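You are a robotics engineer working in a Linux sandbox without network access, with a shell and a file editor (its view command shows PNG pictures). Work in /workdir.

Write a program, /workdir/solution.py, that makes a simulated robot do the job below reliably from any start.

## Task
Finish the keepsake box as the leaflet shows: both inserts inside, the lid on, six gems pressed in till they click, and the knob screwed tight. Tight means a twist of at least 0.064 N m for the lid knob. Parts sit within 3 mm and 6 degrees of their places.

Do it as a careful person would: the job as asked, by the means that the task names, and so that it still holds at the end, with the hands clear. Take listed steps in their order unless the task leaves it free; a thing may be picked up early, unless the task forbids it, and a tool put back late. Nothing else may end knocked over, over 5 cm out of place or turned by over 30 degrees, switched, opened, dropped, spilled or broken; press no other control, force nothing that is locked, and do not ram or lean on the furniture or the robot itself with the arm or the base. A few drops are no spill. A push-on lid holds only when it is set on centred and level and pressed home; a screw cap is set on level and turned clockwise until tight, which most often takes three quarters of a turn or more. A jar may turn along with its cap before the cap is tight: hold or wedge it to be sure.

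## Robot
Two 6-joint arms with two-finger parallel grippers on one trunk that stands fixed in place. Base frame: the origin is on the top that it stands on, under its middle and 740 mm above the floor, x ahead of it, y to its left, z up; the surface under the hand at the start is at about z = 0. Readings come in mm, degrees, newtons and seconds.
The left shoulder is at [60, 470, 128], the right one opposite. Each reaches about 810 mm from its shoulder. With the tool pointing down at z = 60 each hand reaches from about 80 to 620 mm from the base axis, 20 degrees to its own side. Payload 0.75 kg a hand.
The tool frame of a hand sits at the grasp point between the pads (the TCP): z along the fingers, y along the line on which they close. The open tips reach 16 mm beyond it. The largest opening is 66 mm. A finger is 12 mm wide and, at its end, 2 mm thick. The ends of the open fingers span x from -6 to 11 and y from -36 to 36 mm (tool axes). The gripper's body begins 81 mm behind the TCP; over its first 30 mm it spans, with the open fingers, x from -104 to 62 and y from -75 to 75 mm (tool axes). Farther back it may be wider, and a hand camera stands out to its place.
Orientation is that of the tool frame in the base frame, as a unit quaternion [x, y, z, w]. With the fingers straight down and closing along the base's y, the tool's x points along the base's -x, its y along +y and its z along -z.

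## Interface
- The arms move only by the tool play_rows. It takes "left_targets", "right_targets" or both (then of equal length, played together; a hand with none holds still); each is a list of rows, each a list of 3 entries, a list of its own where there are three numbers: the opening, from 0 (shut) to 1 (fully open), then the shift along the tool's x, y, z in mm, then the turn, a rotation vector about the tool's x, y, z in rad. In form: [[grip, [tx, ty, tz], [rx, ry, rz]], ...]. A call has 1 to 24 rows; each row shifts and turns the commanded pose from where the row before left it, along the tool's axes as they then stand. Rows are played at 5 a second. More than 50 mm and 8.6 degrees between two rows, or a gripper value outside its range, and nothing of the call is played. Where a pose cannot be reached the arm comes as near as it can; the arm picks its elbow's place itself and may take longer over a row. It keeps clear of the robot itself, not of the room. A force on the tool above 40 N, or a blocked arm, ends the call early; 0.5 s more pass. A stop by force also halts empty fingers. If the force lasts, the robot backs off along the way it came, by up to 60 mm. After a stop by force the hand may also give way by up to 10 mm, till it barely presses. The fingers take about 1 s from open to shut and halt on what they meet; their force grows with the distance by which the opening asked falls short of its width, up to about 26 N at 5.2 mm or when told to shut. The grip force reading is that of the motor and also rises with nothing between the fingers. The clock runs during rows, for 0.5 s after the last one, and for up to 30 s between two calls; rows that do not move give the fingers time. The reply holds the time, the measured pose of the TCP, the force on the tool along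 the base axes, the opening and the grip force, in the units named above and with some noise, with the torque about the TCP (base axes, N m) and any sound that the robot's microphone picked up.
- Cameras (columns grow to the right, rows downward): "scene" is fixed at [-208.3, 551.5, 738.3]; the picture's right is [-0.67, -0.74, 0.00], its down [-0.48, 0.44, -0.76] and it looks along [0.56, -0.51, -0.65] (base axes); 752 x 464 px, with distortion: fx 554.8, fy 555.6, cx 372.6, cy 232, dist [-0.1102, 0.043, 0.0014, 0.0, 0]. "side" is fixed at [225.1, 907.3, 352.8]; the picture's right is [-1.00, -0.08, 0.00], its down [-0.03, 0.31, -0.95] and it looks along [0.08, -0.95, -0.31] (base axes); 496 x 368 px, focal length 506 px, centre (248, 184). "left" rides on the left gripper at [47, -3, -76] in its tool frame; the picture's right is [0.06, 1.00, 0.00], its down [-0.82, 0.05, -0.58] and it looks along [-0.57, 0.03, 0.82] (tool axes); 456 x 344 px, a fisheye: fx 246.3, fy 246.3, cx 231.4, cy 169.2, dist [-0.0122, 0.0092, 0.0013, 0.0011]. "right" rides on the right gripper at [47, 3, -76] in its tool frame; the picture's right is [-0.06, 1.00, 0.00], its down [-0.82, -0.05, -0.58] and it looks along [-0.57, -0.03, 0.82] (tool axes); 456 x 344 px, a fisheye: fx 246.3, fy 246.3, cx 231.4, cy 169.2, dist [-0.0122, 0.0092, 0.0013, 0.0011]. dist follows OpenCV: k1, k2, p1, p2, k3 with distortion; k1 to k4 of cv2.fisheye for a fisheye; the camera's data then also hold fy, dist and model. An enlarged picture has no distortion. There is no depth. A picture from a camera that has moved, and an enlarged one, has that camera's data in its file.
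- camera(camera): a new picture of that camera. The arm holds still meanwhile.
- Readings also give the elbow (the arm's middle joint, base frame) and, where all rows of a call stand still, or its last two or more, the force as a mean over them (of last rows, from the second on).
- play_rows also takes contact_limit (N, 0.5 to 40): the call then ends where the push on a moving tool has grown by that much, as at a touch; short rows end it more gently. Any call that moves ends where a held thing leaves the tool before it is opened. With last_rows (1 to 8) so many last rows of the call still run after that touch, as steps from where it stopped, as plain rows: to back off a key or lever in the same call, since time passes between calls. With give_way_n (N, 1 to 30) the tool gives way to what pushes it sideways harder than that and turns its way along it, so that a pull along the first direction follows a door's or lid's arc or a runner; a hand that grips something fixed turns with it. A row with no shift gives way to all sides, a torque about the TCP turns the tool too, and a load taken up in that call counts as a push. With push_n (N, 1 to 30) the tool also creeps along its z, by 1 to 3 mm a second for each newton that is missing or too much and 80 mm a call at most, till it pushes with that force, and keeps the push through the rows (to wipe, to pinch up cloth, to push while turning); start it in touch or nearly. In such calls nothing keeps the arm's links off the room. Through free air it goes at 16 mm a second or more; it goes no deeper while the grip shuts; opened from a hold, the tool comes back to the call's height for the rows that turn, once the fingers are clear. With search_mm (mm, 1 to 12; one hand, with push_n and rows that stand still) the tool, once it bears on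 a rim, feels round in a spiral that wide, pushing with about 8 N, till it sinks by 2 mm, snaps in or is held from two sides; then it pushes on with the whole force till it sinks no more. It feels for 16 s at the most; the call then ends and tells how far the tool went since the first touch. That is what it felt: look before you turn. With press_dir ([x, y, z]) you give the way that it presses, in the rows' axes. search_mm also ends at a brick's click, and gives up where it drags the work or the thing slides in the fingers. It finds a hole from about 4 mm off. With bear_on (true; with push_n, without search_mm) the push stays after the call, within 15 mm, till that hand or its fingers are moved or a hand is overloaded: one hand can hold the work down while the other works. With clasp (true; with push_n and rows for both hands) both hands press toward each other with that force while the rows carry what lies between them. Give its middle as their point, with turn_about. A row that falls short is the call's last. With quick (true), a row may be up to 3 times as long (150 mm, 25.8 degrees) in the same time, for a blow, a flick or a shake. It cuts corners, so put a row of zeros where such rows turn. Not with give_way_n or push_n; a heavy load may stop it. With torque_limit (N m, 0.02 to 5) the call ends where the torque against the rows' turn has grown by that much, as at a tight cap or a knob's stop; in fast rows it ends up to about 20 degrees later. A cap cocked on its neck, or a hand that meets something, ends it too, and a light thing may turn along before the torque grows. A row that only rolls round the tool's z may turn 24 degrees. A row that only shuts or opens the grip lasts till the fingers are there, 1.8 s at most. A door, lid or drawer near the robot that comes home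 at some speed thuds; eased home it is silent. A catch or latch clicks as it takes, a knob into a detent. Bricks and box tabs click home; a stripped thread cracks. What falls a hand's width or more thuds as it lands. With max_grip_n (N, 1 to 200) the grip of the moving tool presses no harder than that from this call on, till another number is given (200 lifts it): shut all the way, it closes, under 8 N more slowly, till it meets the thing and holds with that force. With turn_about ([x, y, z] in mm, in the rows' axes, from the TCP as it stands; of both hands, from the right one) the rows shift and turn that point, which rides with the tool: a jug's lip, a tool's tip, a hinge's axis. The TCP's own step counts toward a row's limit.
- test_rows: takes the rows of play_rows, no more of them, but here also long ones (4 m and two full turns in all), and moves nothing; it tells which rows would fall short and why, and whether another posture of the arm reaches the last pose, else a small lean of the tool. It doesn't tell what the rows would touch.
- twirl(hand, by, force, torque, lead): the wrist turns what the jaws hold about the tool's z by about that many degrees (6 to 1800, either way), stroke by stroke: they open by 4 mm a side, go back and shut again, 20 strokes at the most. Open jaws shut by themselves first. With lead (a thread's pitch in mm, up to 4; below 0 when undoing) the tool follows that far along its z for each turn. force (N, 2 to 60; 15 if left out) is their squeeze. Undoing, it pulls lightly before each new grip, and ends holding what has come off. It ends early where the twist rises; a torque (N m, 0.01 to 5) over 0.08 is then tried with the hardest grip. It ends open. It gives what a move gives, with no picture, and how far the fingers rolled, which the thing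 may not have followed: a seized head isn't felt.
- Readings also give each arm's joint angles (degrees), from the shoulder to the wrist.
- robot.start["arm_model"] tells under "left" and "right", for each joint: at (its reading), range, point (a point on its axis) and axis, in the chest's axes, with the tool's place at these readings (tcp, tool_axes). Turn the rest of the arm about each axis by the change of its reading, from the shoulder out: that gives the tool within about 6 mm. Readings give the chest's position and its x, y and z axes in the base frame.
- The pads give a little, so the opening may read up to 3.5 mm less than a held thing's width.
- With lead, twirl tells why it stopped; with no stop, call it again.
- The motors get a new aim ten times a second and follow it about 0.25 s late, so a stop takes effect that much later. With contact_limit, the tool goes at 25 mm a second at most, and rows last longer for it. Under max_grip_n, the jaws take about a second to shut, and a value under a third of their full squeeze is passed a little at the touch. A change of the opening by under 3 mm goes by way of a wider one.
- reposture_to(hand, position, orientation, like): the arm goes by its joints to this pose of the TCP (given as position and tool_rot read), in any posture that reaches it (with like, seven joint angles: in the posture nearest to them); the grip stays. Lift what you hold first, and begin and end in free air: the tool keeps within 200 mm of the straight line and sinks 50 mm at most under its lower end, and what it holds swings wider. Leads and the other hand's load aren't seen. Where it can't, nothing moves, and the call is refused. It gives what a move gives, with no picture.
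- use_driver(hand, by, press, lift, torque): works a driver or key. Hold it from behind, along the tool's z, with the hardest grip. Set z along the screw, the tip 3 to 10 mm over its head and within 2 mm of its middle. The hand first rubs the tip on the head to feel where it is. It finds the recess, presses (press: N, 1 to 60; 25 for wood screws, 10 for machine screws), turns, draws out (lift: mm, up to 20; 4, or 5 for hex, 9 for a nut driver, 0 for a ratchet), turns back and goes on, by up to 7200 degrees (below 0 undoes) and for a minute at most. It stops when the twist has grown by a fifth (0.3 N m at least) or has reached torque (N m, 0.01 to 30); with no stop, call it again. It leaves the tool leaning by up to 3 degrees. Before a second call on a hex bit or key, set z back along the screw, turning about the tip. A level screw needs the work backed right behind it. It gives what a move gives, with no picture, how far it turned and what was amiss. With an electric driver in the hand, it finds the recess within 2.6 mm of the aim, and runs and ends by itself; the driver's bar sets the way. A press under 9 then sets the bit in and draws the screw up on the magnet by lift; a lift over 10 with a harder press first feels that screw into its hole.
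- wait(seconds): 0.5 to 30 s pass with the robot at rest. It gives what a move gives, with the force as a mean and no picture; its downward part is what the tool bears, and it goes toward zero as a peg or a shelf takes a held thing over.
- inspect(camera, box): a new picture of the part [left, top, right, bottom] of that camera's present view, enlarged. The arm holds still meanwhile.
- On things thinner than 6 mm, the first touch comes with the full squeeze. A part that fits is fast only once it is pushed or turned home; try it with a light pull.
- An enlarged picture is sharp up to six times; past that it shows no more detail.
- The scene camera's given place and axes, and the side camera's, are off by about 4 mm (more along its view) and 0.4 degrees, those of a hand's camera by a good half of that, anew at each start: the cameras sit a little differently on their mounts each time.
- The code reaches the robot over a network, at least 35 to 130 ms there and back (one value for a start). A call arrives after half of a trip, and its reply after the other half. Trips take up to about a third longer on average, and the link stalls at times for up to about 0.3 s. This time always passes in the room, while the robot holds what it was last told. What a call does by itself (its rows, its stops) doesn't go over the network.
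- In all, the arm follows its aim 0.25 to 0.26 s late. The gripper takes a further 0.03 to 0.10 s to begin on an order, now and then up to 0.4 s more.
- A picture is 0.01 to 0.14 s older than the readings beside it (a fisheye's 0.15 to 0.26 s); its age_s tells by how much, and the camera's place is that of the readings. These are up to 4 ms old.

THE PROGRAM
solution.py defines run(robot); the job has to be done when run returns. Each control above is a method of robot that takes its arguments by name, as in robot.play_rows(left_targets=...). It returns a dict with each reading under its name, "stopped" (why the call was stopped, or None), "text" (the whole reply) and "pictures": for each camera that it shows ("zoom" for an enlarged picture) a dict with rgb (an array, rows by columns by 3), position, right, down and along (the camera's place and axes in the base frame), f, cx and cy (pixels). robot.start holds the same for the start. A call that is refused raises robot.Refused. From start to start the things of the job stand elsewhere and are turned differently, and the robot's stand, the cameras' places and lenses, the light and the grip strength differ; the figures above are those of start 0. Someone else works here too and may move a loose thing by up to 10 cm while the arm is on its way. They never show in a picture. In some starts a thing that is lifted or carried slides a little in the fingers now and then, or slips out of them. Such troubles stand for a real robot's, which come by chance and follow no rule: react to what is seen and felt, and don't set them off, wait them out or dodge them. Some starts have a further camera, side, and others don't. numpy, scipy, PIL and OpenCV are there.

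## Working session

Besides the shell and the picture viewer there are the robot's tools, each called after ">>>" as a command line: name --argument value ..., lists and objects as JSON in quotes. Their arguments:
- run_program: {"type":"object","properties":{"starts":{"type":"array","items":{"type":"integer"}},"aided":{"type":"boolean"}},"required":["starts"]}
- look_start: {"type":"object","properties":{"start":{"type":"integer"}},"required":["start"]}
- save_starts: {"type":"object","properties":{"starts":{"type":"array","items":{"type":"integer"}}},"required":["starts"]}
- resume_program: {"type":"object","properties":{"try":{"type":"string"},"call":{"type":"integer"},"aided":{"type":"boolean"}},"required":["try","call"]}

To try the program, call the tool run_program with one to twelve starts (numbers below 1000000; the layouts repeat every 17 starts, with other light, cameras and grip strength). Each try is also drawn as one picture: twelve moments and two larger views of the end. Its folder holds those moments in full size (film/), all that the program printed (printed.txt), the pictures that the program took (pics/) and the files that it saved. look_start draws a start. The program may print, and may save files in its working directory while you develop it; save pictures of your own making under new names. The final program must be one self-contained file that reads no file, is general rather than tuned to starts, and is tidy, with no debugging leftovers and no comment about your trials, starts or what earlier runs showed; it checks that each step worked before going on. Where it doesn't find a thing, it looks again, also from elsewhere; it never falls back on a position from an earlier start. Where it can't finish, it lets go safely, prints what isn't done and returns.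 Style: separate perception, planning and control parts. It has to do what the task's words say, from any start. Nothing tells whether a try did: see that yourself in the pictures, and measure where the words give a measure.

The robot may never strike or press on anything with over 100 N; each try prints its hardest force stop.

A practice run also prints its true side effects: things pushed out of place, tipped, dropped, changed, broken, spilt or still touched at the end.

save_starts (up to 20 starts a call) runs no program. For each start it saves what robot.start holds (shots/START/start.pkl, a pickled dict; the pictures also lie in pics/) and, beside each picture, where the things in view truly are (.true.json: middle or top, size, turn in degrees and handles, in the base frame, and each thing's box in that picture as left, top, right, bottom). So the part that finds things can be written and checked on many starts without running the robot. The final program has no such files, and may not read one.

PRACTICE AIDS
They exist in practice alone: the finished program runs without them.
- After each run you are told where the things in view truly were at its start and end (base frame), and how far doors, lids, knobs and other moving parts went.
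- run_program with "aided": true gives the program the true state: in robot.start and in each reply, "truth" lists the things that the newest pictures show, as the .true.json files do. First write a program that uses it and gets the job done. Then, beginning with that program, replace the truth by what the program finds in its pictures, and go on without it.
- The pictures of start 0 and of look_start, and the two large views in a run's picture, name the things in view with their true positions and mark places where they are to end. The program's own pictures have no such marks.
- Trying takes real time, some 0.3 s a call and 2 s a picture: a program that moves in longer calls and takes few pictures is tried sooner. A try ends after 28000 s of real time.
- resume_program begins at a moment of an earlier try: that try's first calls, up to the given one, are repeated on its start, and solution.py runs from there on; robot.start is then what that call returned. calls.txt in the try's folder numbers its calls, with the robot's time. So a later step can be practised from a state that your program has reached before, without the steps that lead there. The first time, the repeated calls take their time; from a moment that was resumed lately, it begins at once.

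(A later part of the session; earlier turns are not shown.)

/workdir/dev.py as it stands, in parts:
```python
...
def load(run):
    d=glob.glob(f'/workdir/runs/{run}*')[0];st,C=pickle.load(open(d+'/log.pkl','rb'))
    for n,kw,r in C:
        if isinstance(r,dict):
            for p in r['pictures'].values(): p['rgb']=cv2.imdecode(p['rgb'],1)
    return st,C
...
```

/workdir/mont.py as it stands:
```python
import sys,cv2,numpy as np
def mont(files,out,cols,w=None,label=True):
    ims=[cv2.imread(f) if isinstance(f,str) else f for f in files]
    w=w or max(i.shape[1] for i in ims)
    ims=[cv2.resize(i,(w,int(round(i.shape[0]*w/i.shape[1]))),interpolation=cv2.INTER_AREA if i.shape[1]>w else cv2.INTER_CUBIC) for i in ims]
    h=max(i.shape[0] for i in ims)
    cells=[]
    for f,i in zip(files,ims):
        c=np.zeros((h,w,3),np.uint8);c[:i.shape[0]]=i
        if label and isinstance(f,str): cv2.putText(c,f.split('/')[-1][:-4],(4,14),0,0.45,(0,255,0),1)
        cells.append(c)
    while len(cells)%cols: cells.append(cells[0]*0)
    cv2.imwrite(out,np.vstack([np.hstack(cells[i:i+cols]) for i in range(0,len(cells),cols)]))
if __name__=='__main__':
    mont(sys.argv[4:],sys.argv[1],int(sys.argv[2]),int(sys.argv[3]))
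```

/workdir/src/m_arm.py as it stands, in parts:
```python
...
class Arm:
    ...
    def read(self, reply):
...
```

```bash
cd /workdir; cat src/h_scene.py src/k_plan.py; cat rec.py dev.py mk.sh mkres.py
```

```text
# ======================================================================================
# Perception: what is where, and how a loose part lies
# ======================================================================================

STOCK = {"lid": 1, "ring insert": 1, "earring insert": 1, "oval gem": 2, "square gem": 2, "round gem": 2, "knob": 1,
         "spare yellow gem": 1, "spare red gem": 1}
LID_SEAT = shift(0, 0, BOX.height - LID_PLUG)
ROBOT_BODY = [(stack((ellipse(radius, radius, 8), 0), (ellipse(radius, radius, 8), height)), shift(x, y, 0))
              for radius, height, x, y in ((115, 25, 60, 470), (70, 170, 60, 470), (115, 25, 60, -470),
                                           (70, 170, 60, -470), (55, 80, 0, 0), (40, 600, 0, 0))]
GROUND = block((-900, 900), (-900, 900), (-50, 0)), np.eye(4)


class Setback(Exception):
    """A step didn't work out; things are looked for anew and it is tried again."""


def sighted(kind, views, guess, screens):
    """The best fit of a large thing that lies level, in the few views that show it best."""
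    rim, middle = kind.rim(guess @ shift(0, 0, kind.high[2] - 5)), apply(guess, kind.middle)
    views = sorted(views, key=lambda view: -view.sees(rim, screens).mean() ** 2 * view.scale(middle))[:4]
    fits = [fit_outline([view], kind.shape, guess, [7, 7, 1, 0.2, 0.2, 3], screens) for view in views]
    return max(fits, key=lambda fit: fit.support + fit.weakest)


class Scene:
    """The board, the leaflet, the work (the box, or its lid once that is on) and the loose things."""

    def __init__(self):
        self.board = self.leaflet = self.work = None
        self.fitted, self.loose = [], []

    @property
    def closed(self):
        return self.work is not None and self.work.kind.name == "lid"

    def work_screens(self):
        box = [(KINDS["box"].hull, self.work.place @ inverse(LID_SEAT))] if self.closed else []
        return [self.work.screen] + box + self.fitted_screens()

    def fitted_screens(self):
        return [(kind.hull, self.work.place @ seat) for kind, seat in self.fitted if kind.small]

    def screens(self, but=None):
        """All that a hand has to keep clear of."""
        if self.work is None:
            return ROBOT_BODY
        return ROBOT_BODY + [self.leaflet.screen] + self.work_screens() + [t.screen for t in self.loose if t is not but]

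    def ground(self):
        return [GROUND, (BOARD_SLAB, self.board.place)]

    def level_work(self):
        """Drops what earlier looks made of the work's height and tilt; it stands on the board."""
        foot = BOARD_TOP + self.closed * LID_SEAT[2, 3]
        self.work.place = shift(*self.work.place[:2, 3], foot) @ turn("z", yaw_of(self.work.place))

    def add(self, step):
        self.fitted.append((step.kind, step.seat))
        if step.kind.name == "lid":
            self.work = Thing(step.kind, self.work.place @ step.seat)

    def seat_error(self, step, views):
        """By how much an insert or the lid is off its seat in the box."""
        box = self.work
        cover = [(step.kind.hull, box.place @ step.seat)] if step.kind.name == "lid" else []
        box.place = (f := fit_outline(views, box.shape, box.place, [3, 3, 2, 0.5, 0.5, 1], cover)).place
        walls = [] if cover else [(wall, box.place) for wall in BOX.walls]
        fit = fit_outline(views, step.kind.shape, box.place @ step.seat, [2, 2, 3, 2, 2, 1.5], walls)
        return f.support, f.count, fit.support, fit.count, d6(fit.place, box.place @ step.seat).round(1).tolist()

    def take_in(self, views):
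        """Finds everything in a survey's views. The first survey also calibrates the arms."""
        first = self.work is None
        if first:
            self.board = Thing(KINDS["board"], self.likeliest(Chart(views), "board", BOARD_TOP))
            for millimetres, degrees in ((20, 3), (10, 2)):
                calibrate_joints(views, [self.board], millimetres, degrees)
        chart = Chart(views, self.board)
        self.leaflet = Thing(KINDS["leaflet"], self.likeliest(chart, "leaflet", 0, np.arange(-126, -53, 2)))
        chart.ignore([self.leaflet.screen])
        self.find_work(chart)
        if first:
            for millimetres, degrees in ((6, 1.5), (3, 1)):
                calibrate_joints(views, [self.board, self.work], millimetres, degrees)
        self.find_loose(chart)

    @staticmethod
    def likeliest(chart, name, foot, yaws=None):
        found = chart.search(KINDS[name], foot, 1, yaws)
        if not found or found[0][0] < 0.15:
            raise Setback(f"the {name} isn't in sight")
        return found[0][1]

    def find_work(self, chart):
        name, foot = ("lid", BOARD_TOP + LID_SEAT[2, 3]) if self.closed else ("box", BOARD_TOP)
        fit = sighted(KINDS[name], chart.views, self.likeliest(chart, name, foot), self.fitted_screens())
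        note("work", fit.support, fit.weakest, fit.place[:3, 3], yaw_of(fit.place))
        if fit.support < 0.4:
            raise Setback(f"the {name} isn't in sight")
        before = -90 if self.work is None else yaw_of(self.work.place)
        yaw = before + wrapped(yaw_of(fit.place) - before, 180)
        self.work = Thing(KINDS[name], shift(*fit.place[:2, 3], foot) @ turn("z", yaw))

    def find_loose(self, chart):
        self.loose = []
        for small in (False, True):
            chart.ignore([self.leaflet.screen] + self.work_screens() + [thing.screen for thing in self.loose])
            for name, count in STOCK.items():
                kind = KINDS[name]
                count -= sum(fitted is kind for fitted, _ in self.fitted)
                if kind.small == small and count:
                    found = chart.search(kind, BOARD_TOP / 2, count)
                    note("found", name, [(round(float(s), 2), p[:2, 3].round().tolist()) for s, p in found])
                    self.loose += [Thing(kind, place) for score, place in found if score > 0.3]

    def lies(self, kind, attitude, spot):
        """The poses in which a part in this attitude can lie over a spot: on the board, beside it or over its edge."""
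        local = apply(inverse(self.board.place), spot)
        gaps = np.abs(local[:2]) - BOARD_HALF
        axis = np.argmax(gaps)
        beyond, outward = gaps[axis], np.sign(local[axis]) * self.board.place[:3, axis]
        poses = [kind.laid(attitude, np.r_[spot[:2], BOARD_TOP])] if beyond < 4 else []
        for slack in (-3, 0, 3) if beyond > -4 else ():
            for angle in np.radians(np.arange(0, 46)):
                tipped = kind.laid(nudged(attitude, np.r_[0, 0, 0, angle * np.cross(UP, outward)]), np.r_[spot[:2], 0])
                points = apply(tipped, kind.hull.vertices)
                section = cv2.convexHull(np.float32(np.c_[(points - spot) @ outward, points[:, 2]]))
                if all(cv2.pointPolygonTest(section, (slack - beyond, z), False) < 0 for z in (BOARD_TOP / 2, BOARD_TOP)):
                    if not any(np.allclose(tipped, other) for other in poses):
                        poses.append(tipped)
                    break
        return poses

    def guesses(self, part, top):
        """For each way up that a part may lie, the pose that best fits a view from above."""
        kind, chart = part.kind, Chart([top])
        found = [place for score, place in chart.search(kind, part.place[2, 3], 3) if score > 0.25]
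        rough = min(found, key=lambda place: np.linalg.norm(place[:2, 3] - part.middle[:2]), default=None)
        if rough is None or np.linalg.norm(rough[:2, 3] - part.middle[:2]) > 30:
            raise Setback(f"the {kind.name} isn't where it was")
        yaws = [yaw_of(rough)] if kind.period == 180 else range(0, kind.period, 30)
        ways = [(0, yaws), (180, yaws), (90, [yaws[0], yaws[0] + 180] if kind.period == 180 else range(0, 360, 45))]
        fits = []
        for roll, yaws in ways if kind.small else ways[:1]:
            poses = [place for yaw in yaws for place in self.lies(kind, turn("z", yaw) @ turn("x", roll), rough[:3, 3])]
            fits.append(max((fit_outline([top], kind.shape, place, [2.5, 2.5, 2, *[leeway(place)] * 2, 12])
                             for place in poses), key=lambda fit: fit.support))
        return fits


def leeway(place):
    """Degrees by which a part's tilt is in doubt: few if it lies flat on a face."""
    return 0.7 if abs(wrapped(tilt_of(place), 180)) < 1 else 4.0


def side_support(kind, fit, view, screens):
    """How well a pose that was found from above also fits a view from the side."""
    doubt = leeway(fit.place)
    return fit_outline([view], kind.shape, fit.place, [4, 4, 4, doubt, doubt, 3], screens).support


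# ======================================================================================
# Planning: what goes where, by which hand and grasp, and from where to look
# ======================================================================================

FULL_OPENING = 66.0
LONGEST_SPAN = 592.0
LEANS = (0, 12, -12, 24, -24)


class Step:
    """A part and its seat on the work; at the entry height above that, the two just meet."""

    def __init__(self, label, name, seat, entry):
        self.label, self.kind, self.seat, self.entry = label, KINDS[name], seat, entry


STEPS = [Step("the ring insert", "ring insert", shift(-51, 0, 5), 35.0),
         Step("the earring insert", "earring insert", shift(51, 0, 5), 35.0),
         Step("the lid", "lid", LID_SEAT, LID_PLUG),
         *[Step(f"the {side} {cut} gem", f"{cut} gem", shift(end * at, 0, LID_TOP) @ turn("z", 90), BEZEL_HEIGHT)
           for cut, at in BEZEL_AT.items() for side, end in (("left", -1), ("right", 1))],
         Step("the knob", "knob", shift(0, 0, LID_TOP), 9.0)]


def hand_points():
    """Points on one shut finger, and on the gripper's body with its cameras, in the tool frame."""
    back = np.r_[0:30:4, 30:73:7]
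    half, inner, outer = (np.interp(back, (0, 30, 72), row) for row in ((5.2, 15.2, 29), (0, 1.5, 4), (1.6, 11.4, 27)))
    blade = np.vstack([np.c_[half * share, y, -back] for share in np.linspace(-1, 1, 5) for y in (inner, outer)])
    blocks = [((-30, 30), (-75, 75), (-111, -81)), ((30, 64), (-20, 20), (-111, -66)),
              ((-106, -30), (-30, 30), (-150, -92)), ((-50, 50), (-45, 45), (-230, -111))]
    grids = [np.meshgrid(*[np.linspace(a, b, 2 + (b - a) // 22) for a, b in ranges]) for ranges in blocks]
    return apply(TIPS, blade), np.vstack([np.stack(grid, -1).reshape(-1, 3) for grid in grids])


BLADE, BODY = hand_points()


def blades(tool, openings):
    return apply(tool, np.vstack([(BLADE + [0, gap / 2, 0]) * [1, side, 1] for gap in openings for side in (-1, 1)]))


def clearance(points, screens):
    """How far the points stay from the nearest of these solids, roughly, up to 50 mm."""
    least = 50.0
    for solid, place in screens:
        local = apply(inverse(place), points)
        near = (local > solid.vertices.min(axis=0) - abs(least)) & (local < solid.vertices.max(axis=0) + abs(least))
        if near.all(axis=1).any():
            least = min(least, (local[near.all(axis=1)] @ solid.planes[:, :3].T + solid.planes[:, 3]).max(axis=1).min())
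    return least


def hand_room(tool, openings, screens):
    """Clearance of the hand, at each of these openings, from the solids, and of its body from the board."""
    body = apply(tool, BODY)
    return min(clearance(blades(tool, openings), screens), clearance(body, screens) - 5, body[:, 2].min() - BOARD_TOP - 3)


def strain(arm, tool):
    """How awkward a pose is for an arm, or None if it can't work there."""
    q = arm.model.solve(tool)
    if q is None or np.linalg.norm(arm.model.wrist(shift(0, 0, 35) @ tool)) > LONGEST_SPAN:
        return None
    if arm.model.room(q) < 8 or abs(q[3]) > 100 or q[4] < 20:
        return None
    return max(60 - q[2], 0) / 10 + max(25 - arm.model.room(q), 0) / 10 + max(30 - q[4], 0) / 5 + abs(q[5]) / 400


class Grasp:
    """A pose of the tool in a part's frame: turned about the part's axis, then leaning about the closing line."""

    def __init__(self, kind, yaw, lean, gap=7.0, higher=0.0):
        self.yaw, self.lean = yaw, lean
        self.width = np.ptp(kind.shape.vertices @ turn("z", yaw)[:3, 1])
        self.opening = min(self.width + 2 * gap, FULL_OPENING)
        deeper = np.interp(abs(lean), (0, 24, 40, 50), (0, -0.5, -0.5, 2))
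        tips = shift(0, 0, TIPS[2, 3]) if kind.name == "knob" else TIPS
        self.hold = (shift(0, 0, kind.tips + higher) @ turn("z", yaw) @ turn("y", 180 + lean)
                     @ shift(0, 0, deeper) @ inverse(tips))

    def room(self, tool, screens):
        """Clearance of the hand at the pose, and on its way down to it."""
        return min(hand_room(shift(0, 0, rise) @ tool, (self.width, self.opening), screens) for rise in (0, 20))


class Transfer:
    """One carry: an arm takes a part with a grasp and sets it at a place, which may be its seat."""

    def __init__(self, cost, arm, grasp, place, final):
        self.cost, self.arm, self.grasp, self.place, self.final = cost, arm, grasp, place, final


def takes(arms, part, ways, scene, screens):
    """The grasps, given as (yaw, lean), with which a part can be picked up, as (cost, arm, grasp), cheapest first."""
    found = []
    for yaw, lean in ways:
        for gap, higher in [(7.0, 0.0), (4.0, 0.0)] + [(4.0, 3.0)] * (45 < abs(lean) < 135):
            grasp = Grasp(part.kind, yaw, lean, gap, higher)
            tool = part.place @ grasp.hold
            slant = np.degrees(np.arccos(np.clip(-tool[2, 2], -1, 1)))
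            efforts = [(strain(arm, tool), arm) for arm in arms if slant < 50]
            efforts = [(effort, arm) for effort, arm in efforts if effort is not None]
            if efforts and clearance(blades(tool, (grasp.opening,)), scene.ground()) > 0:
                room = grasp.room(tool, screens)
                cost = slant / 8 + max(10 - room, 0) / 2 + (7 - gap + higher) * 0.6
                found += [(cost + effort, arm, grasp) for effort, arm in efforts if room > 1]
                if room > 6:
                    break
    return sorted(found, key=lambda take: take[0])


def plan_fitting(arms, part, step, scene, screens):
    """The best carry straight to the part's seat, or None."""
    kind, plans = part.kind, []
    if tilt_of(part.place) > (8 if kind.small else 25):
        return None
    ways = [(yaw, lean) for yaw in range(0, 360, kind.period) for lean in ((0,) if kind.small else LEANS)]
    for cost, arm, grasp in takes(arms, part, ways, scene, screens)[:8]:
        for spin in kind.turns():
            place = scene.work.place @ step.seat @ spin
            tool = place @ grasp.hold
            effort = strain(arm, tool)
            if effort is not None:
                room = hand_room(tool, (grasp.width, grasp.width + 5), [scene.leaflet.screen] + scene.fitted_screens())
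                blind = 0 if kind.small else -(inverse(scene.work.place) @ tool)[0, 0] * step.seat[0, 3] / 40
                if room > 1:
< truncated 73 characters > room, 0) / 2, arm, grasp, place, True))
    return min(plans, key=lambda plan: plan.cost, default=None)


def stance(kind, yaw, lean):
    """How a part so grasped can be set down, as (roll about the closing line, degrees left to its weight), or None."""
    for roll in (0, 90, -90, 180, -180):
        short = min(max(lean + roll, -42), 36) - (lean + roll)
        if abs(short) <= 15 and (roll % 180 == 0 or kind.period != 180 or yaw % 180):
            return roll, short
    return None


def free_spots(arms, part, seat, scene, screens):
    """Spots on the board with room round them, the handiest for going on to the seat first."""
    kind, spots = part.kind, []
    fitters = [arm for arm in arms if strain(arm, seat @ Grasp(kind, 0, 0).hold) is not None] or arms
    reach = BOARD_HALF - kind.size[1] / 2 - 18
    for x, y in np.mgrid[-reach[0]:reach[0]:20, -reach[1]:reach[1]:20].reshape(2, -1).T:
        spot = apply(scene.board.place, (x, y, 0))
        room = clearance(spot[None] + 6 * UP, screens) - kind.size[1] / 2
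        efforts = [strain(arm, shift(*spot) @ turn("y", 180)) for arm in fitters if room > 12]
        efforts = [effort for effort in efforts if effort is not None]
        if efforts:
            detour = sum(np.linalg.norm(spot[:2] - end[:2, 3]) for end in (part.place, seat))
            spots.append((min(efforts) + (50 - room) / 8 + detour / 150, spot))
    return sorted(spots, key=lambda spot: spot[0])


def stands(arm, kind, grasp, attitude, spot, screens):
    """The ways to set a held part down on a spot, as (cost, heading, place), the cheapest first."""
    found = []
    for heading in range(0, 360, 30):
        place = kind.laid(turn("z", heading) @ attitude, spot)
        effort = strain(arm, place @ grasp.hold)
        if effort is not None:
            room = min(grasp.room(place @ grasp.hold, screens), clearance(kind.rim(place), screens))
            if room > 6:
                found.append((effort + (30 - min(room, 30)) / 10, heading, place))
    return sorted(found, key=lambda stand: stand[0])


def plan_stopover(arms, arm, kind, grasp, spots, step, scene, screens):
    """The best carry of a grasped part to one of the spots, from which it can be taken on, or None."""
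    roll, short = stance(kind, grasp.yaw, grasp.lean)
    released, rested = (turn("y", angle) @ turn("z", -grasp.yaw) for angle in (roll + short, roll))
    tries = ((spot_cost + effort, spot, heading, place) for spot_cost, spot in spots
             for effort, heading, place in stands(arm, kind, grasp, released, spot, screens)[:4])
    for cost, spot, heading, place in islice(tries, 60):
        left = Thing(kind, kind.laid(turn("z", heading) @ rested, spot))
        ways = [(grasp.yaw + half, side * (abs(roll) - 39)) for half in (0, 180) for side in (-1, 1)]
        if takes(arms, left, ways, scene, screens) if roll else plan_fitting(arms, left, step, scene, screens):
            return Transfer(cost + abs(short) / 5, arm, grasp, place, False)
    return None


def plan_shifting(arms, part, step, scene, screens):
    """The best carry to a spot from which the part can be fitted; a gem is turned toward upright on the way."""
    kind, plans = part.kind, []
    yaws = range(0, 360, min(kind.period, 90) if kind.small else 180)
    ways = [(yaw, lean) for yaw in yaws for lean in (range(-177, 180, 6) if kind.small else LEANS)]
    found = takes(arms, part, [way for way in ways if stance(kind, *way)], scene, screens)
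    found = [(cost + abs(stance(kind, grasp.yaw, grasp.lean)[0]) / 6, arm, grasp) for cost, arm, grasp in found]
    spots = free_spots(arms, part, scene.work.place @ step.seat, scene, screens)
    for cost, arm, grasp in sorted(found, key=lambda take: take[0])[:30]:
        plan = plan_stopover(arms, arm, kind, grasp, spots, step, scene, screens) if len(plans) < 6 else None
        if plan:
            plan.cost += cost
            plans.append(plan)
    return min(plans, key=lambda plan: plan.cost, default=None)


def vantages(arms, thing, screens, lean, away, height, headings=range(0, 360, 15)):
    """Poses of an open hand that look at a thing from so far away and so high, as (cost, arm, tool), best first."""
    found = []
    for arm in arms:
        for heading in headings:
            attitude = turn("z", heading) @ turn("y", 180 + lean)
            eye = thing.middle + apply(turn("z", heading), (-away, 0, height))
            tool = shift(*(eye - apply(attitude, arm.model.mount[:3, 3]))) @ attitude
            cost = strain(arm, tool)
            room = hand_room(tool, (FULL_OPENING,), screens) if cost is not None else 0
            if room > 8:
                for solid, place in screens:
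                    sight = apply(inverse(place), eye), apply(inverse(place), thing.points + 2 * UP)
                    cost += 10 * solid.crossed(*sight).mean() + 2 * solid.crossed(*sight, 3, beyond=True).mean()
                cost += max(25 - room, 0) / 8 + np.abs(arm.model.solve(tool) - arm.q).sum() / 300 + 2 * arm.parked
                found.append((cost, arm, tool))
    return sorted(found, key=lambda vantage: vantage[0])


def top_vantage(arms, thing, screens):
    """The best pose for a look from above; far things are seen at more of a slant."""
    height = 125 + thing.kind.size[0] / 2
    for lean, away in ((0, 0.3), (-15, 0.6), (-30, 1.0)):
        for _, arm, tool in vantages(arms, thing, screens, lean, away * height, height)[:1]:
            return arm, tool
    raise Setback(f"no hand gets a look at the {thing.kind.name}")


def side_vantage(arms, thing, screens, earlier):
    """The best pose for a low look, broadside to an oval and not along the earlier views, or None."""
    fresh = [heading for heading in range(0, 360, 15) if all(
        apply(turn("z", heading), (1, 0, 0)) @ unit(thing.middle - view.eye) < 0.8 for view in earlier)]
    across = [heading for heading in fresh if abs(apply(turn("z", heading), (1, 0, 0)) @ thing.place[:3, 0]) < 0.6]
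    for headings in [across, fresh] if thing.kind.period == 180 else [fresh]:
        for cost, arm, tool in vantages(arms, thing, screens, -45, 220, 65, headings)[:1]:
            if cost < 9 or headings is fresh:
                return arm, tool
    return None


def raised(model, tool, height):
    """The pose raised to a height, drawn in toward the shoulder as far as the reach calls for."""
    tool = shift(0, 0, max(height - tool[2, 3], 0)) @ tool
    wrist = model.wrist(tool)
    excess = np.hypot(*wrist[:2]) - np.sqrt(max((LONGEST_SPAN + 5) ** 2 - wrist[2] ** 2, 1))
    return shift(*(-max(excess, 0) * unit(wrist[:2])), 0) @ tool


def route(arm, goal, screens):
    """The poses on the way to the goal: up, across as low as is safe, and down."""
    model, here = arm.model, arm.model.tool(arm.aim)
    if np.linalg.norm((goal - here)[:2, 3]) < 20 and np.abs(arm.joints(goal) - arm.aim)[3:].max() < 15:
        return [goal]
    carried = apply(inverse(arm.load.hold), arm.load.part.kind.hull.vertices) if arm.load else np.zeros((1, 3))
    routes = []
    for height in (115, 145, 180, 220):
        ends = [raised(model, end, height) for end in (here, goal)]
        tools = [model.tool(q) for q in model.line(*[arm.joints(end) for end in ends])]
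        room = min(min(hand_room(tool, (FULL_OPENING,), screens), clearance(apply(tool, carried), screens)) for tool in tools)
        routes.append((room, [via for via, end in zip(ends, (here, goal)) if end[2, 3] < height - 5] + [goal]))
        if room > 15:
            break
    note("route", height, room) if height > 115 else None
    return max(routes, key=lambda route: route[0])[1]


def survey_poses(side, round_):
    """Poses from which one hand sees its half of the table; each round looks from somewhere else."""
    mirror = 1 if side == "left" else -1
    back, out, twist = ((0, 0, 0), (25, 50, 30), (40, -30, -30))[round_ % 3]
    return [shift(x - back, mirror * (y + out), z) @ turn("z", mirror * (yaw + twist)) @ turn("y", 180 + lean)
            for x, y, z, yaw, lean in ((340, 130, 220, -90, 0), (450, 250, 250, 0, 0), (320, 240, 290, 0, 0),
                                       (190 + back, 240, 290, 0, 8), (300, 260, 240, 90, 0))]


def park_pose(side):
    return shift(230, 400 if side == "left" else -400, 220) @ turn("y", 180)


def aside(arm, goal, work):
    """A pose near the goal from which the camera sees past a large load, down on one end of the box."""
    along, across = work.place[:3, 0], work.place[:3, 1]
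    along, across = along * np.sign(along @ goal[:3, 0]), across * np.sign(across @ (arm.model.shoulder - goal[:3, 3]))
    end = work.kind.high[0] - along @ (goal[:3, 3] + 47 * goal[:3, 0] - 76 * goal[:3, 2] - work.place[:3, 3])
    tool = shift(*(along * (end + 12) + across * 48)) @ goal
    return raised(arm.model, tool, tool[2, 3] + 24)


import pickle
NOTES = []
def note(*a):
    NOTES.append((len(CALLS), ' '.join(np.array2string(x, precision=2, suppress_small=True) if isinstance(x, np.ndarray) else (f'{x:.2f}' if isinstance(x, float) else str(x)) for x in a)))
CALLS = []
def d6(a,b):
    d=difference(a,b);d[3:]=np.degrees(d[3:]);return d
class Recorder:
    def __init__(s, robot):
        s._r = robot; s.start = robot.start; s.Refused = robot.Refused
    def __getattr__(s, name):
        def call(**kw):
            try: r = getattr(s._r, name)(**kw)
            except s._r.Refused as e:
                CALLS.append((name, kw, 'REFUSED ' + str(e))); raise
            c = dict(r); c['pictures'] = {k: {**p, 'rgb': cv2.imencode('.png', p['rgb'])[1]} for k, p in r.get('pictures', {}).items()} if name in ('camera', 'inspect') else {}
            CALLS.append((name, kw, c)); return r
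        return call
_run = run
def run(robot):
    try: _run(Recorder(robot))
    finally:
        pickle.dump((robot.start, CALLS), open('log.pkl', 'wb'))
        open('notes.txt', 'w').write(''.join(f'{n} {t}\n' for n, t in NOTES))
import glob,sys,pickle,json,os
for _f in sorted(glob.glob('/workdir/src/[a-y]_*.py')):
    exec(compile(open(_f).read(),_f,'exec'),globals())
np.set_printoptions(precision=2,suppress=True,linewidth=170)
def start(s): return pickle.load(open(f'/workdir/shots/{s}/start.pkl','rb'))
def readpose(r,s): return pose(Rotation.from_quat(r[s+'_tool_rot']).as_matrix(),r[s+'_position'])
from mont import mont
def draw(view,shape,place,im=None,col=(0,255,0),screens=(),up=1):
    if im is None:
        im=np.ascontiguousarray(view.rgb[:,:,::-1].astype(np.uint8))
        if up!=1: im=cv2.resize(im,None,fx=up,fy=up,interpolation=cv2.INTER_CUBIC)
    eye=apply(inverse(place),view.eye)
    for pts,d,w in shape.contours(eye,5/view.scale(place[:3,3])/up):
        if not len(pts): continue
        P=apply(place,pts);keep=view.sees(P,screens)
        for u,v in (view.pixels(P)[keep]+0.5)*up-0.5:
            if 0<=u<im.shape[1]-1 and 0<=v<im.shape[0]-1: im[int(round(v)),int(round(u))]=col
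    return im
S9=[23,25,26,28,30,31,33,18]
def log9(s): return pickle.load(open(f'/workdir/runs/009_start{s}/log.pkl','rb'))
def picof(e): return list(e['r']['pictures'].values())[0]

def handviews(s):
    st,L=log9(s);M={side:Kinematics(st,side) for side in('left','right')};V=[]
    for e in L:
        if e.get('pic'):
            v=HandView(picof(e),M[e['side']],e['q'],e['last'][e['side']+'_grip_width']);v.tag=e['tag'];v.thing=e.get('thing');v.side=e['side'];V.append(v)
    return st,M,V,L[-1]['things']
def load(run):
    d=glob.glob(f'/workdir/runs/{run}*')[0];st,C=pickle.load(open(d+'/log.pkl','rb'))
    for n,kw,r in C:
        if isinstance(r,dict):
            for p in r['pictures'].values(): p['rgb']=cv2.imdecode(p['rgb'],1)
    return st,C
def pics(run,ns,cols=4,w=340,gamma=.8):
    st,C=load(run);ims=[]
    for n in ns:
        while not C[n-1][2]['pictures']: n+=1
        im=np.ascontiguousarray((255*(list(C[n-1][2]['pictures'].values())[0]['rgb'][:,:,::-1]/255.)**gamma).astype(np.uint8));cv2.putText(im,str(n),(4,20),0,.7,(0,255,0),2);ims.append(im)
    mont(ims,'/workdir/v/a.png',cols,w)
def extra(r): return [l for l in r['text'].split('\n') if not l.startswith(('left_','right_','chest','time','left joints','right joints'))]
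def track(st,C):
    """yield (n, side, kw, r, commanded q, read q) by integrating the rows"""
    K={s:Kinematics(st,s) for s in('left','right')};T={s:readpose(st,s) for s in K}
    for i,(n,kw,r) in enumerate(C):
        for s in K:
            if s+'_targets' in kw and isinstance(r,dict):
                for g,t,w in kw[s+'_targets']: T[s]=T[s]@pose(Rotation.from_rotvec(w).as_matrix(),t)
                q=K[s].solve(readpose(r,s),near=K[s].from_readings(r[s+'_joint angles']))
                if r['stopped'] or 'push_n' in kw or 'out of reach' in r['text']: T[s]=readpose(r,s)
                yield i+1,s,kw,r,K[s].solve(T[s],near=q),q
S16=[40,42,43,45,48,50]
def run16(s):
    st,C=load(f'016_start{s}');OUT,cal,truths,off=pickle.load(open(f'/workdir/runs/016_start{s}/out.pkl','rb'))
    M={side:Kinematics(st,side) for side in('left','right')}
    for k,m in M.items(): m.offsets,m.mount=cal[k]
    V=[]
    for tag,n,side,q,w,t in OUT:
        v=HandView(list(C[n-1][2]['pictures'].values())[0],M[side],q,w);v.tag=tag;v.t=t;v.side=side;V.append(v)
    return st,C,M,V,truths,off
def bgr(v,g=.8): return np.ascontiguousarray((255*(v.rgb[:,:,::-1]/255.)**g).astype(np.uint8))
VERB=[0]
def note(*a):
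    if VERB[0]: print('   #',*[('%.2f'%x if isinstance(x,float) else x) for x in a])
def kname(n): return {'keepsake box':'box','keepsake box lid':'lid','lid knob':'knob','keepsake box project board':'board','keepsake box leaflet':'leaflet','yellow oval gem':'spare yellow gem','red square gem':'spare red gem'}.get(n,n)
def d6(a,b): d=difference(a,b);d[3:]=np.degrees(d[3:]);return d
#!/bin/bash
# mk.sh [extra.py] : development build with the recorder
cd /workdir; cat src/[a-y]_*.py $1 rec.py > solution.py; python3 -m py_compile solution.py
# mkres.py run extra.py : build for resume_program; gives START (arm_model, lens) merged with robot.start
import sys,pickle,base64,glob,numpy as np
st,C=pickle.load(open(glob.glob(f'/workdir/runs/{sys.argv[1]}*')[0]+'/log.pkl','rb'))
keep={'arm_model':st['arm_model'],'chest position':st['chest position'],'pictures':{k:{a:b for a,b in p.items() if a!='rgb'}|{'shape':p['rgb'].shape} for k,p in st['pictures'].items()}}
src=''.join(open(f).read() for f in sorted(glob.glob('/workdir/src/[a-y]_*.py')))
src+=f'''
import pickle,base64
KEEP=pickle.loads(base64.b64decode({base64.b64encode(pickle.dumps(keep))!r}))
for p in KEEP['pictures'].values(): p['rgb']=np.zeros(p['shape'],np.uint8)
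def d6(a,b): d=difference(a,b);d[3:]=np.degrees(d[3:]);return d
def extra(r): return [l[:90] for l in r['text'].split('\\n') if not l.startswith(('left_','right_','chest','time','left joints','right joints'))]
'''+open(sys.argv[2]).read()+open('/workdir/rec.py').read().replace("s.start = robot.start;","s.start = {**robot.start, **KEEP};")
open('/workdir/solution.py','w').write(src)
```

```bash
cd /workdir; ls runs/017_start17 | head -30; cat runs/017_start17/notes.txt | awk '$1>=150 && $1<=175' ; echo ...; cat runs/017_start17/notes.txt | awk '$1>=495' | cut -c1-170 | head -130; stat -c '%y %n' runs/017_start17/* | head -20; ls -la --time-style=full-iso runs/017_start17/pics | sed -n '4p;$p'
```

```text
calls.txt
film
film.png
log.pkl
notes.txt
pics
printed.txt
solution.py
150 fit oval gem 0.57 0.42 60 [ 0.97  0.41 -0.05 -0.09  1.03  0.07]
150 hold [ 1.27  0.58 -1.92 -0.58  1.36  1.53] 14.70
150 fit lid 0.89 0.86 398 [-0.34 -0.24  3.05  0.28 -0.01 -0.24]
152 poised 2 1.59 [-0.26 -0.22 -0.01]
153 fit oval gem 0.88 0.74 52 [ 0.03 -0.17 -1.96  0.17  1.03 -0.95]
153 hold [ 1.34  0.48  0.05 -0.73  2.42  2.45] 14.60
153 fit lid 0.88 0.85 388 [ 0.02 -0.48  0.11 -0.05 -0.15 -0.12]
156 poised 3 0.90 [0.05 0.   0.09]
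160 entry 0.68 [ 0.44 -1.22  0.68 -0.36 -0.43  0.1 ]
162 REPLY left snap None []
163 REPLY left pop None []
164 down [ 1.07 -0.53 -0.4   0.34  0.24  0.11]
165 fit oval gem 0.45 0.33 52 [ 0.96  0.65 -0.4  -0.06  0.9   0.06]
165 hold [ 0.37  1.09  0.49 -0.68  3.31  2.39] 14.50
165 fit lid 0.82 0.75 289 [ 0.13 -0.65  0.23 -0.04 -0.    0.03]
165 in seat [ 1.83  0.88 -0.99  0.32  1.14  0.13] 1
171 examine oval gem right [0.6  0.59 0.43] [  0.07 179.83  87.29]
175 side right [1.44 1.16 0.68]
175 lies [ 529.13 -210.9     5.98] 0.07 137.00
175 PLAN the right oval gem right 90 9 False 5.44 [ 458.5  -120.71    8.  ] 0.00
...
499 roll -150.68 0.15 False
500 roll -110.36 0.16 False
501 roll -70.22 0.16 False
502 roll -30.47 0.13 False
503 roll 9.85 0.18 False
504 roll 49.77 0.15 False
505 roll 89.90 0.08 False
506 roll 129.73 0.17 False
507 roll 159.79 0.17 False
508 stroke 485.32 False [375.21  39.4   88.98] 22.60
513 roll -150.52 0.15 False
514 roll -110.31 0.12 False
515 roll -70.34 0.12 False
516 roll -30.18 0.12 False
517 roll 9.89 0.12 False
518 roll 49.66 0.14 False
519 roll 89.87 0.14 False
520 roll 129.64 0.11 False
521 roll 159.84 0.11 False
522 stroke 805.14 False [374.73  39.88  86.54] 22.60
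527 roll -150.22 0.14 False
528 roll -110.61 0.11 False
529 roll -70.20 0.17 False
530 roll -30.09 0.12 False
531 roll 9.71 0.17 False
532 roll 49.84 0.15 False
533 roll 89.89 0.16 False
534 roll 129.36 0.31 False
535 roll 140.02 0.22 False
536 roll 159.90 0.17 False
537 stroke 1124.53 False [375.36  40.69  84.91] 19.70
540 REPLY left snap None []
542 roll -150.31 0.12 False
543 roll -109.96 0.12 False
544 roll -70.19 0.11 False
545 roll -30.18 0.12 False
546 roll 9.78 0.12 False
547 roll 49.94 0.15 False
548 roll 90.07 0.16 False
549 roll 129.71 0.17 False
550 roll 160.02 0.17 False
551 stroke 1444.56 False [376.36  42.22  90.15] 0.00
556 roll -150.10 0.14 False
557 roll -110.33 0.15 False
558 roll -70.03 0.12 False
559 roll -30.08 0.16 False
560 roll 9.93 0.18 False
561 roll 50.03 0.18 False
562 roll 90.14 0.21 False
563 roll 130.05 0.13 False
564 roll 160.23 0.16 False
565 stroke 1764.51 False [375.07  42.81  87.99] 0.00
570 roll -149.87 0.12 False
571 roll -110.16 0.14 False
572 roll -69.92 0.10 False
573 roll -29.91 0.17 False
574 roll 10.27 0.12 False
575 roll 50.50 0.08 False
576 roll 90.00 0.13 False
577 roll 130.38 0.12 False
578 roll 160.01 0.11 False
579 stroke 2084.39 False [375.71  43.47  82.76] 0.00
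580 REPLY left pop, pop None []
581 SETBACK the knob doesn't get tight
605 work 0.57 0.40 [391.78  -3.65  42.16] 90.85
605 found knob [(0.29, [322.0, -178.0])]
605 found spare yellow gem [(0.56, [324.0, -176.0])]
605 found spare red gem [(0.84, [268.0, -232.0])]
605 SETBACK no loose knob is in sight
629 work 0.76 0.62 [392.47  -6.59  42.22] 91.07
629 found knob [(0.28, [322.0, -178.0])]
629 found spare yellow gem [(0.57, [324.0, -176.0])]
629 found spare red gem [(0.84, [270.0, -232.0])]
629 SETBACK no loose knob is in sight
652 work 0.78 0.55 [390.25  -4.96  42.72] 91.18
652 found knob [(0.28, [322.0, -176.0])]
652 found spare yellow gem [(0.57, [324.0, -176.0])]
652 found spare red gem [(0.84, [268.0, -232.0])]
652 SETBACK no loose knob is in sight
676 work 0.78 0.58 [392.13  -3.88  42.12] 90.98
676 found knob [(0.28, [322.0, -178.0])]
676 found spare yellow gem [(0.6, [324.0, -176.0])]
676 found spare red gem [(0.87, [268.0, -232.0])]
676 SETBACK no loose knob is in sight
1970-01-01 00:00:00.000000000 +0000 runs/017_start17/calls.txt
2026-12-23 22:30:08.339782498 +0000 runs/017_start17/film
1970-01-01 00:00:00.000000000 +0000 runs/017_start17/film.png
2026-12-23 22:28:44.779778974 +0000 runs/017_start17/log.pkl
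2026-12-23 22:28:44.784697253 +0000 runs/017_start17/notes.txt
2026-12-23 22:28:30.434823169 +0000 runs/017_start17/pics
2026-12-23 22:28:44.744856305 +0000 runs/017_start17/printed.txt
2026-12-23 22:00:04.196660014 +0000 runs/017_start17/solution.py
-rw-r--r-- 1 agent agent    271 1970-01-01 00:00:00.000000000 +0000 000_left.json
-rw-r--r-- 1 agent agent 239007 1970-01-01 00:00:00.000000000 +0000 736_right.png
```

```bash
cd /workdir; for d in runs/016* runs/009* runs/010*; do echo $d $(stat -c '%y' $d/solution.py | cut -c12-19) $(stat -c '%y' $d/log.pkl | cut -c12-19) $(stat -c '%y' $d/film | cut -c12-19) $(wc -l < $d/calls.txt) $(ls $d/pics | grep -c png); done; ls runs/017_start17/pics | grep -c png; tail -5 runs/017_start17/calls.txt | cut -c1-200; cat runs/017_start17/printed.txt; cat runs/017_start17/notes.txt | awk '$1>=470 && $1<=499' | cut -c1-170
```

```text
runs/016_start40 21:14:29 21:17:57 21:18:08 70 29
runs/016_start42 21:14:26 21:17:50 21:18:01 70 29
runs/016_start43 21:15:21 21:18:12 21:18:23 65 28
runs/016_start45 21:15:16 21:18:07 21:18:17 65 28
runs/016_start48 21:14:24 21:17:36 21:17:48 65 28
runs/016_start50 21:14:27 21:17:56 21:18:07 68 28
runs/009_start18 19:29:12 19:31:18 19:31:28 65 24
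runs/009_start23 19:29:54 19:32:05 19:32:17 71 25
runs/009_start25 19:29:16 19:31:34 19:31:46 71 25
runs/009_start26 19:29:15 19:31:46 19:31:56 75 26
runs/009_start28 19:29:14 19:31:20 19:31:31 69 25
runs/009_start30 19:29:59 19:32:02 19:32:14 69 25
runs/009_start31 19:29:59 19:32:09 19:32:19 69 25
runs/009_start33 19:29:56 19:32:02 19:32:14 70 25
runs/010_start31 19:41:25 19:49:59 19:50:20 211 100
runs/010_start33 19:41:25 19:50:30 19:50:52 219 100
148
675 1536.4 s play_rows
676 1536.4 s camera
677 1541.6 s play_rows
678 1547.0 s play_rows
679 1548.2 s play_rows
Fitting the knob: the knob doesn't get tight.
Fitting the knob: no loose knob is in sight.
Fitting the knob: no loose knob is in sight.
Fitting the knob: no loose knob is in sight.
Fitting the knob: no loose knob is in sight.
Not done: the knob.
470 poised 1 0.75 [ 0.28 -0.35 -0.14]
471 fit knob 0.51 0.46 443 [-0.14 -0.4  -0.33 -0.51  0.33  0.23]
471 poised 0 0.89 [ 0.82 -0.66 -0.37]
473 lowered -0.38 [ 0.3  -0.38 -0.38  0.45 -0.81 -0.37]
474 gripped 22.10 23.55
476 fit knob 0.62 0.43 165 [ 0.45  0.38 -0.6   0.02 -0.17  0.29]
476 hold [ 0.57  0.02  0.22  0.78 -0.03 -0.67] 22.10
478 fit knob 0.83 0.65 66 [ 0.13 -0.13 -0.4   0.24 -0.15 -0.01]
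478 hold [ 0.38  0.03  0.61  0.5   0.03 -0.66] 22.10
478 fit lid 0.84 0.79 244 [ 0.66  0.43  3.1  -0.16  0.34  0.32]
479 poised 1 1.47 [-0.15  0.42  0.07]
480 fit knob 0.82 0.66 63 [ 0.08  0.06 -0.3   0.57  0.18 -0.02]
480 hold [ 0.37  0.13  0.91  0.23  0.57 -0.64] 22.10
480 fit lid 0.87 0.83 237 [-0.02  0.05  0.55 -0.03  0.35 -0.12]
483 poised 3 0.36 [ 0.2  0.1 -0.1]
485 entry -2.98 [-0.27  0.05 -2.98  0.29  0.15 -0.12]
486 down 3.44
489 roll 4.00 0.12 False
490 roll 43.91 0.16 False
491 roll 84.25 0.16 False
492 roll 123.93 0.13 False
493 roll 159.73 0.15 False
494 stroke 165.40 False [373.69  39.42  92.48] 22.30
499 roll -150.68 0.15 False
```

View /workdir/runs/017_start17/film.png

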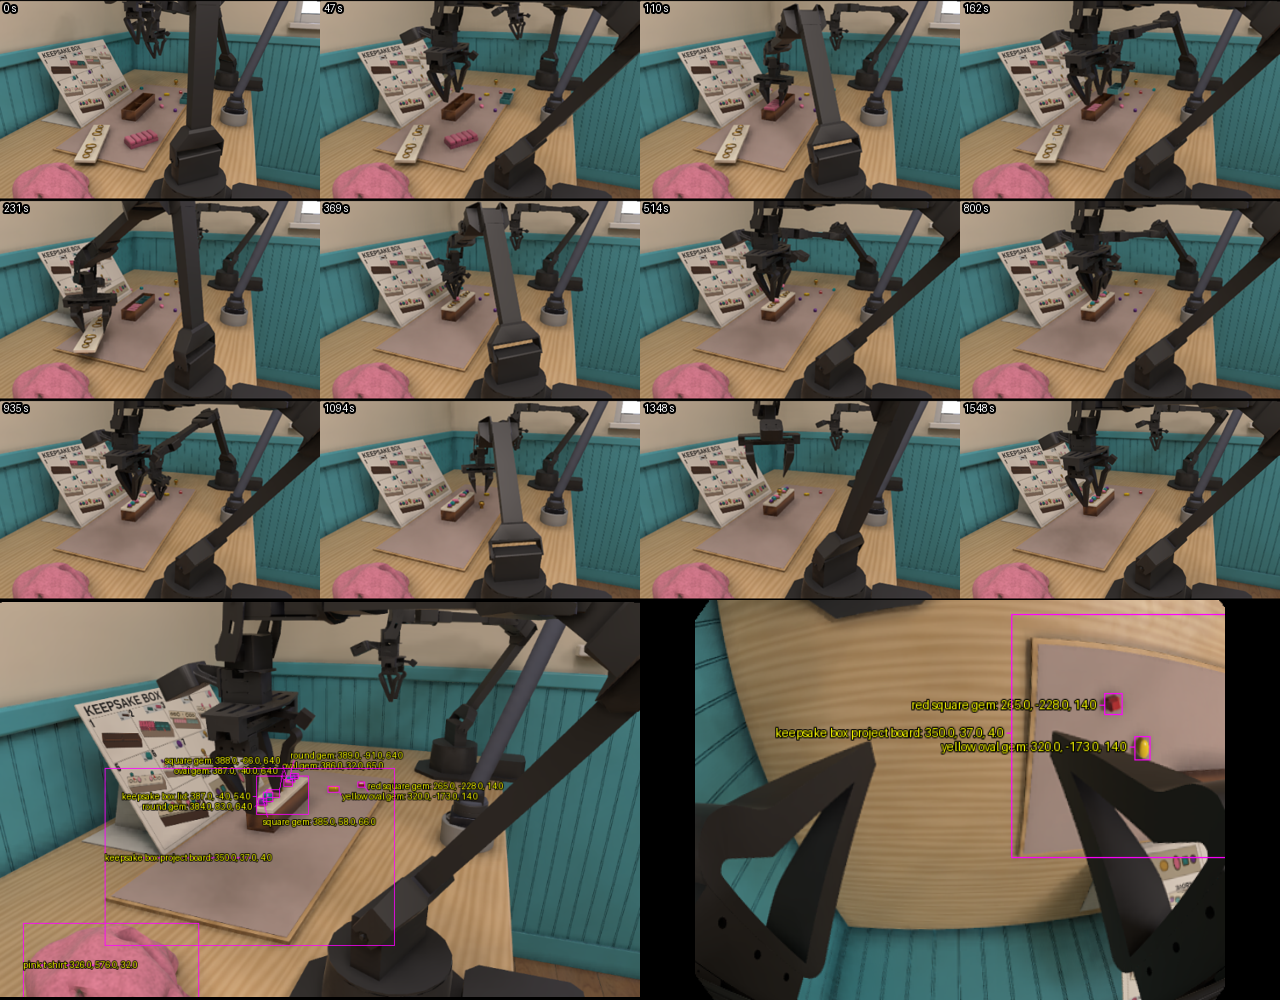

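```bash
cd /workdir; cat > t39.py <<'E'
exec(open('dev.py').read())
st,C=load('017')
for i in list(range(484,497))+list(range(533,545))+list(range(577,584))+list(range(672,679)):
    n,kw,r=C[i]
    k=[a for a in kw if 'targets' in a]
    print(i+1,n,k,len(kw[k[0]]) if k else '', np.array(r['left_position']),r['left_grip_width'],r['left_grip_force'],np.array(r['left_wrist_force']),np.array(r['right_position']),r['stopped'],r.get('heard'))
E
python3 t39.py
```

```text
485 play_rows ['left_targets'] 6 [372.8  47.4  95.1] 22.1 25.6 [-8.3  9.7 -1.6] [ 228.3 -397.1  217.7] None None
486 play_rows ['left_targets'] 5 [373.8  46.7  93.5] 22.1 26.2 [ 0.9 -0.6  3.1] [ 228.3 -397.1  217.7] None None
487 play_rows ['left_targets'] 3 [373.   47.   90.6] 22.3 16.0 [-9.8 12.7 -2.1] [ 228.3 -397.1  217.7] None None
488 play_rows ['left_targets'] 5 [372.9  46.9  90.4] 22.3 16.4 [-8.  10.3  4.9] [ 228.3 -397.1  217.7] None None
489 play_rows ['left_targets'] 5 [372.8  46.9  90.3] 22.3 16.0 [ 6.4 -8.9 11.7] [ 228.3 -397.1  217.7] None None
490 play_rows ['left_targets'] 8 [372.3  46.5  89.7] 22.3 16.4 [-8.4  9.9  5. ] [ 228.2 -397.2  217.7] None None
491 play_rows ['left_targets'] 8 [371.9  46.6  89.5] 22.3 16.2 [-0.9  0.8  8.7] [ 228.2 -397.2  217.7] None None
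492 play_rows ['left_targets'] 8 [371.6  47.1  89.6] 22.3 16.1 [ 0.3 -0.7 10. ] [ 228.2 -397.2  217.7] None None
493 play_rows ['left_targets'] 7 [371.9  47.4  89.4] 22.3 15.7 [ 1.  -2.  10.4] [ 228.2 -397.2  217.7] None None
494 play_rows ['left_targets'] 5 [372.   47.3  89.4] 22.3 16.3 [-3.6  4.4  0.3] [ 228.2 -397.2  217.7] None None
495 play_rows ['left_targets'] 3 [372.1  47.1  89.5] 32.3 0.1 [-5.7  7.9 -1. ] [ 228.2 -397.3  217.8] None None
496 play_rows ['left_targets'] 20 [373.1  46.2  88.4] 32.3 0.0 [ 3.2 -3.   1.3] [ 228.2 -397.3  217.8] None None
497 play_rows ['left_targets'] 3 [372.7  47.   87.4] 22.8 14.8 [ 0.7 -0.8  0.5] [ 228.2 -397.3  217.8] None None
534 play_rows ['left_targets'] 8 [374.1  48.4  82.1] 22.7 15.1 [-2.   2.7  1.9] [ 228.2 -397.5  217.9] None None
535 play_rows ['left_targets'] 5 [373.7  48.7  82.1] 22.2 14.0 [-5.7  7.8  0.2] [ 228.2 -397.5  217.9] None None
536 play_rows ['left_targets'] 6 [373.7  48.6  81.9] 19.7 15.2 [-9.  10.3  0.5] [ 228.2 -397.5  217.9] None None
537 play_rows ['left_targets'] 5 [373.6  48.6  81.9] 19.7 15.2 [-1.1  0.  -2.8] [ 228.2 -397.5  217.9] None None
538 play_rows ['left_targets'] 3 [373.2  49.   82.2] 31.7 0.0 [-3.3  3.6 -2.6] [ 228.2 -397.5  217.9] None None
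539 play_rows ['left_targets'] 20 [369.9  44.4  87. ] 31.7 0.1 [-0.5 -1.3 -0.3] [ 228.2 -397.5  217.9] None None
540 play_rows ['left_targets'] 3 [376.   48.4  89.3] 0.0 5.8 [-4.1  6.4 -0.4] [ 228.2 -397.5  217.9] None snap
541 play_rows ['left_targets'] 5 [375.5  48.5  86.6] 0.0 5.5 [-1.8  2.9  4.6] [ 228.2 -397.5  217.9] None None
542 play_rows ['left_targets'] 5 [375.2  48.4  86.5] 0.0 5.5 [ 5.5 -5.6  7.7] [ 228.2 -397.5  217.9] None None
543 play_rows ['left_targets'] 8 [374.1  48.5  86.9] 0.0 4.9 [-2.8  3.4  4. ] [ 228.2 -397.5  217.9] None None
544 play_rows ['left_targets'] 8 [373.8  48.7  86.9] 0.0 4.5 [-3.6  4.7  3.5] [ 228.2 -397.5  217.9] None None
545 play_rows ['left_targets'] 8 [373.6  49.1  86.9] 0.0 4.3 [-3.5  4.9  4.5] [ 228.2 -397.5  217.9] None None
578 play_rows ['left_targets'] 7 [374.   52.1  79.5] 0.0 0.0 [ 3.7 -4.3  5.2] [ 228.2 -397.5  217.9] None None
579 play_rows ['left_targets'] 5 [373.9  51.4  79.8] 0.0 0.1 [ 1.5 -1.2 -0.8] [ 228.2 -397.5  217.9] None None
580 play_rows ['left_targets'] 3 [367.6  43.3  81.6] 31.7 0.1 [ 2.1 -5.  -1.4] [ 228.2 -397.5  217.9] None pop, pop
581 play_rows ['left_targets'] 9 [369.1  46.2 124.2] 32.0 0.1 [-1.   1.5 -6.4] [ 228.2 -397.5  217.9] None None
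582 play_rows ['left_targets'] 6 [369.3  46.1 124.8] 32.0 0.2 [-1.2  0.6 -4.6] [ 228.2 -397.5  217.9] None None
583 play_rows ['left_targets'] 24 [314.2 178.3 211.9] 66.0 0.1 [ 6.6 -9.6  3.1] [ 228.2 -397.5  217.9] None None
584 play_rows ['left_targets'] 4 [312.  185.4 216. ] 66.0 0.0 [ 8.3 -9.4  3.5] [ 228.2 -397.5  217.9] None None
673 play_rows ['right_targets'] 10 [226.2 404.3 212. ] 66.0 0.0 [ 1.  -2.4  0.8] [ 189.2 -288.1  288.4] None NoneTraceback (most recent call last):
  File "/workdir/t39.py", line 6, in <module>
    print(i+1,n,k,len(kw[k[0]]) if k else '', np.array(r['left_position']),r['left_grip_width'],r['left_grip_force'],np.array(r['left_wrist_force']),np.array(r['right_position']),r['stopped'],r.get('heard'))
                                                       ~^^^^^^^^^^^^^^^^^
KeyError: 'left_position'
```

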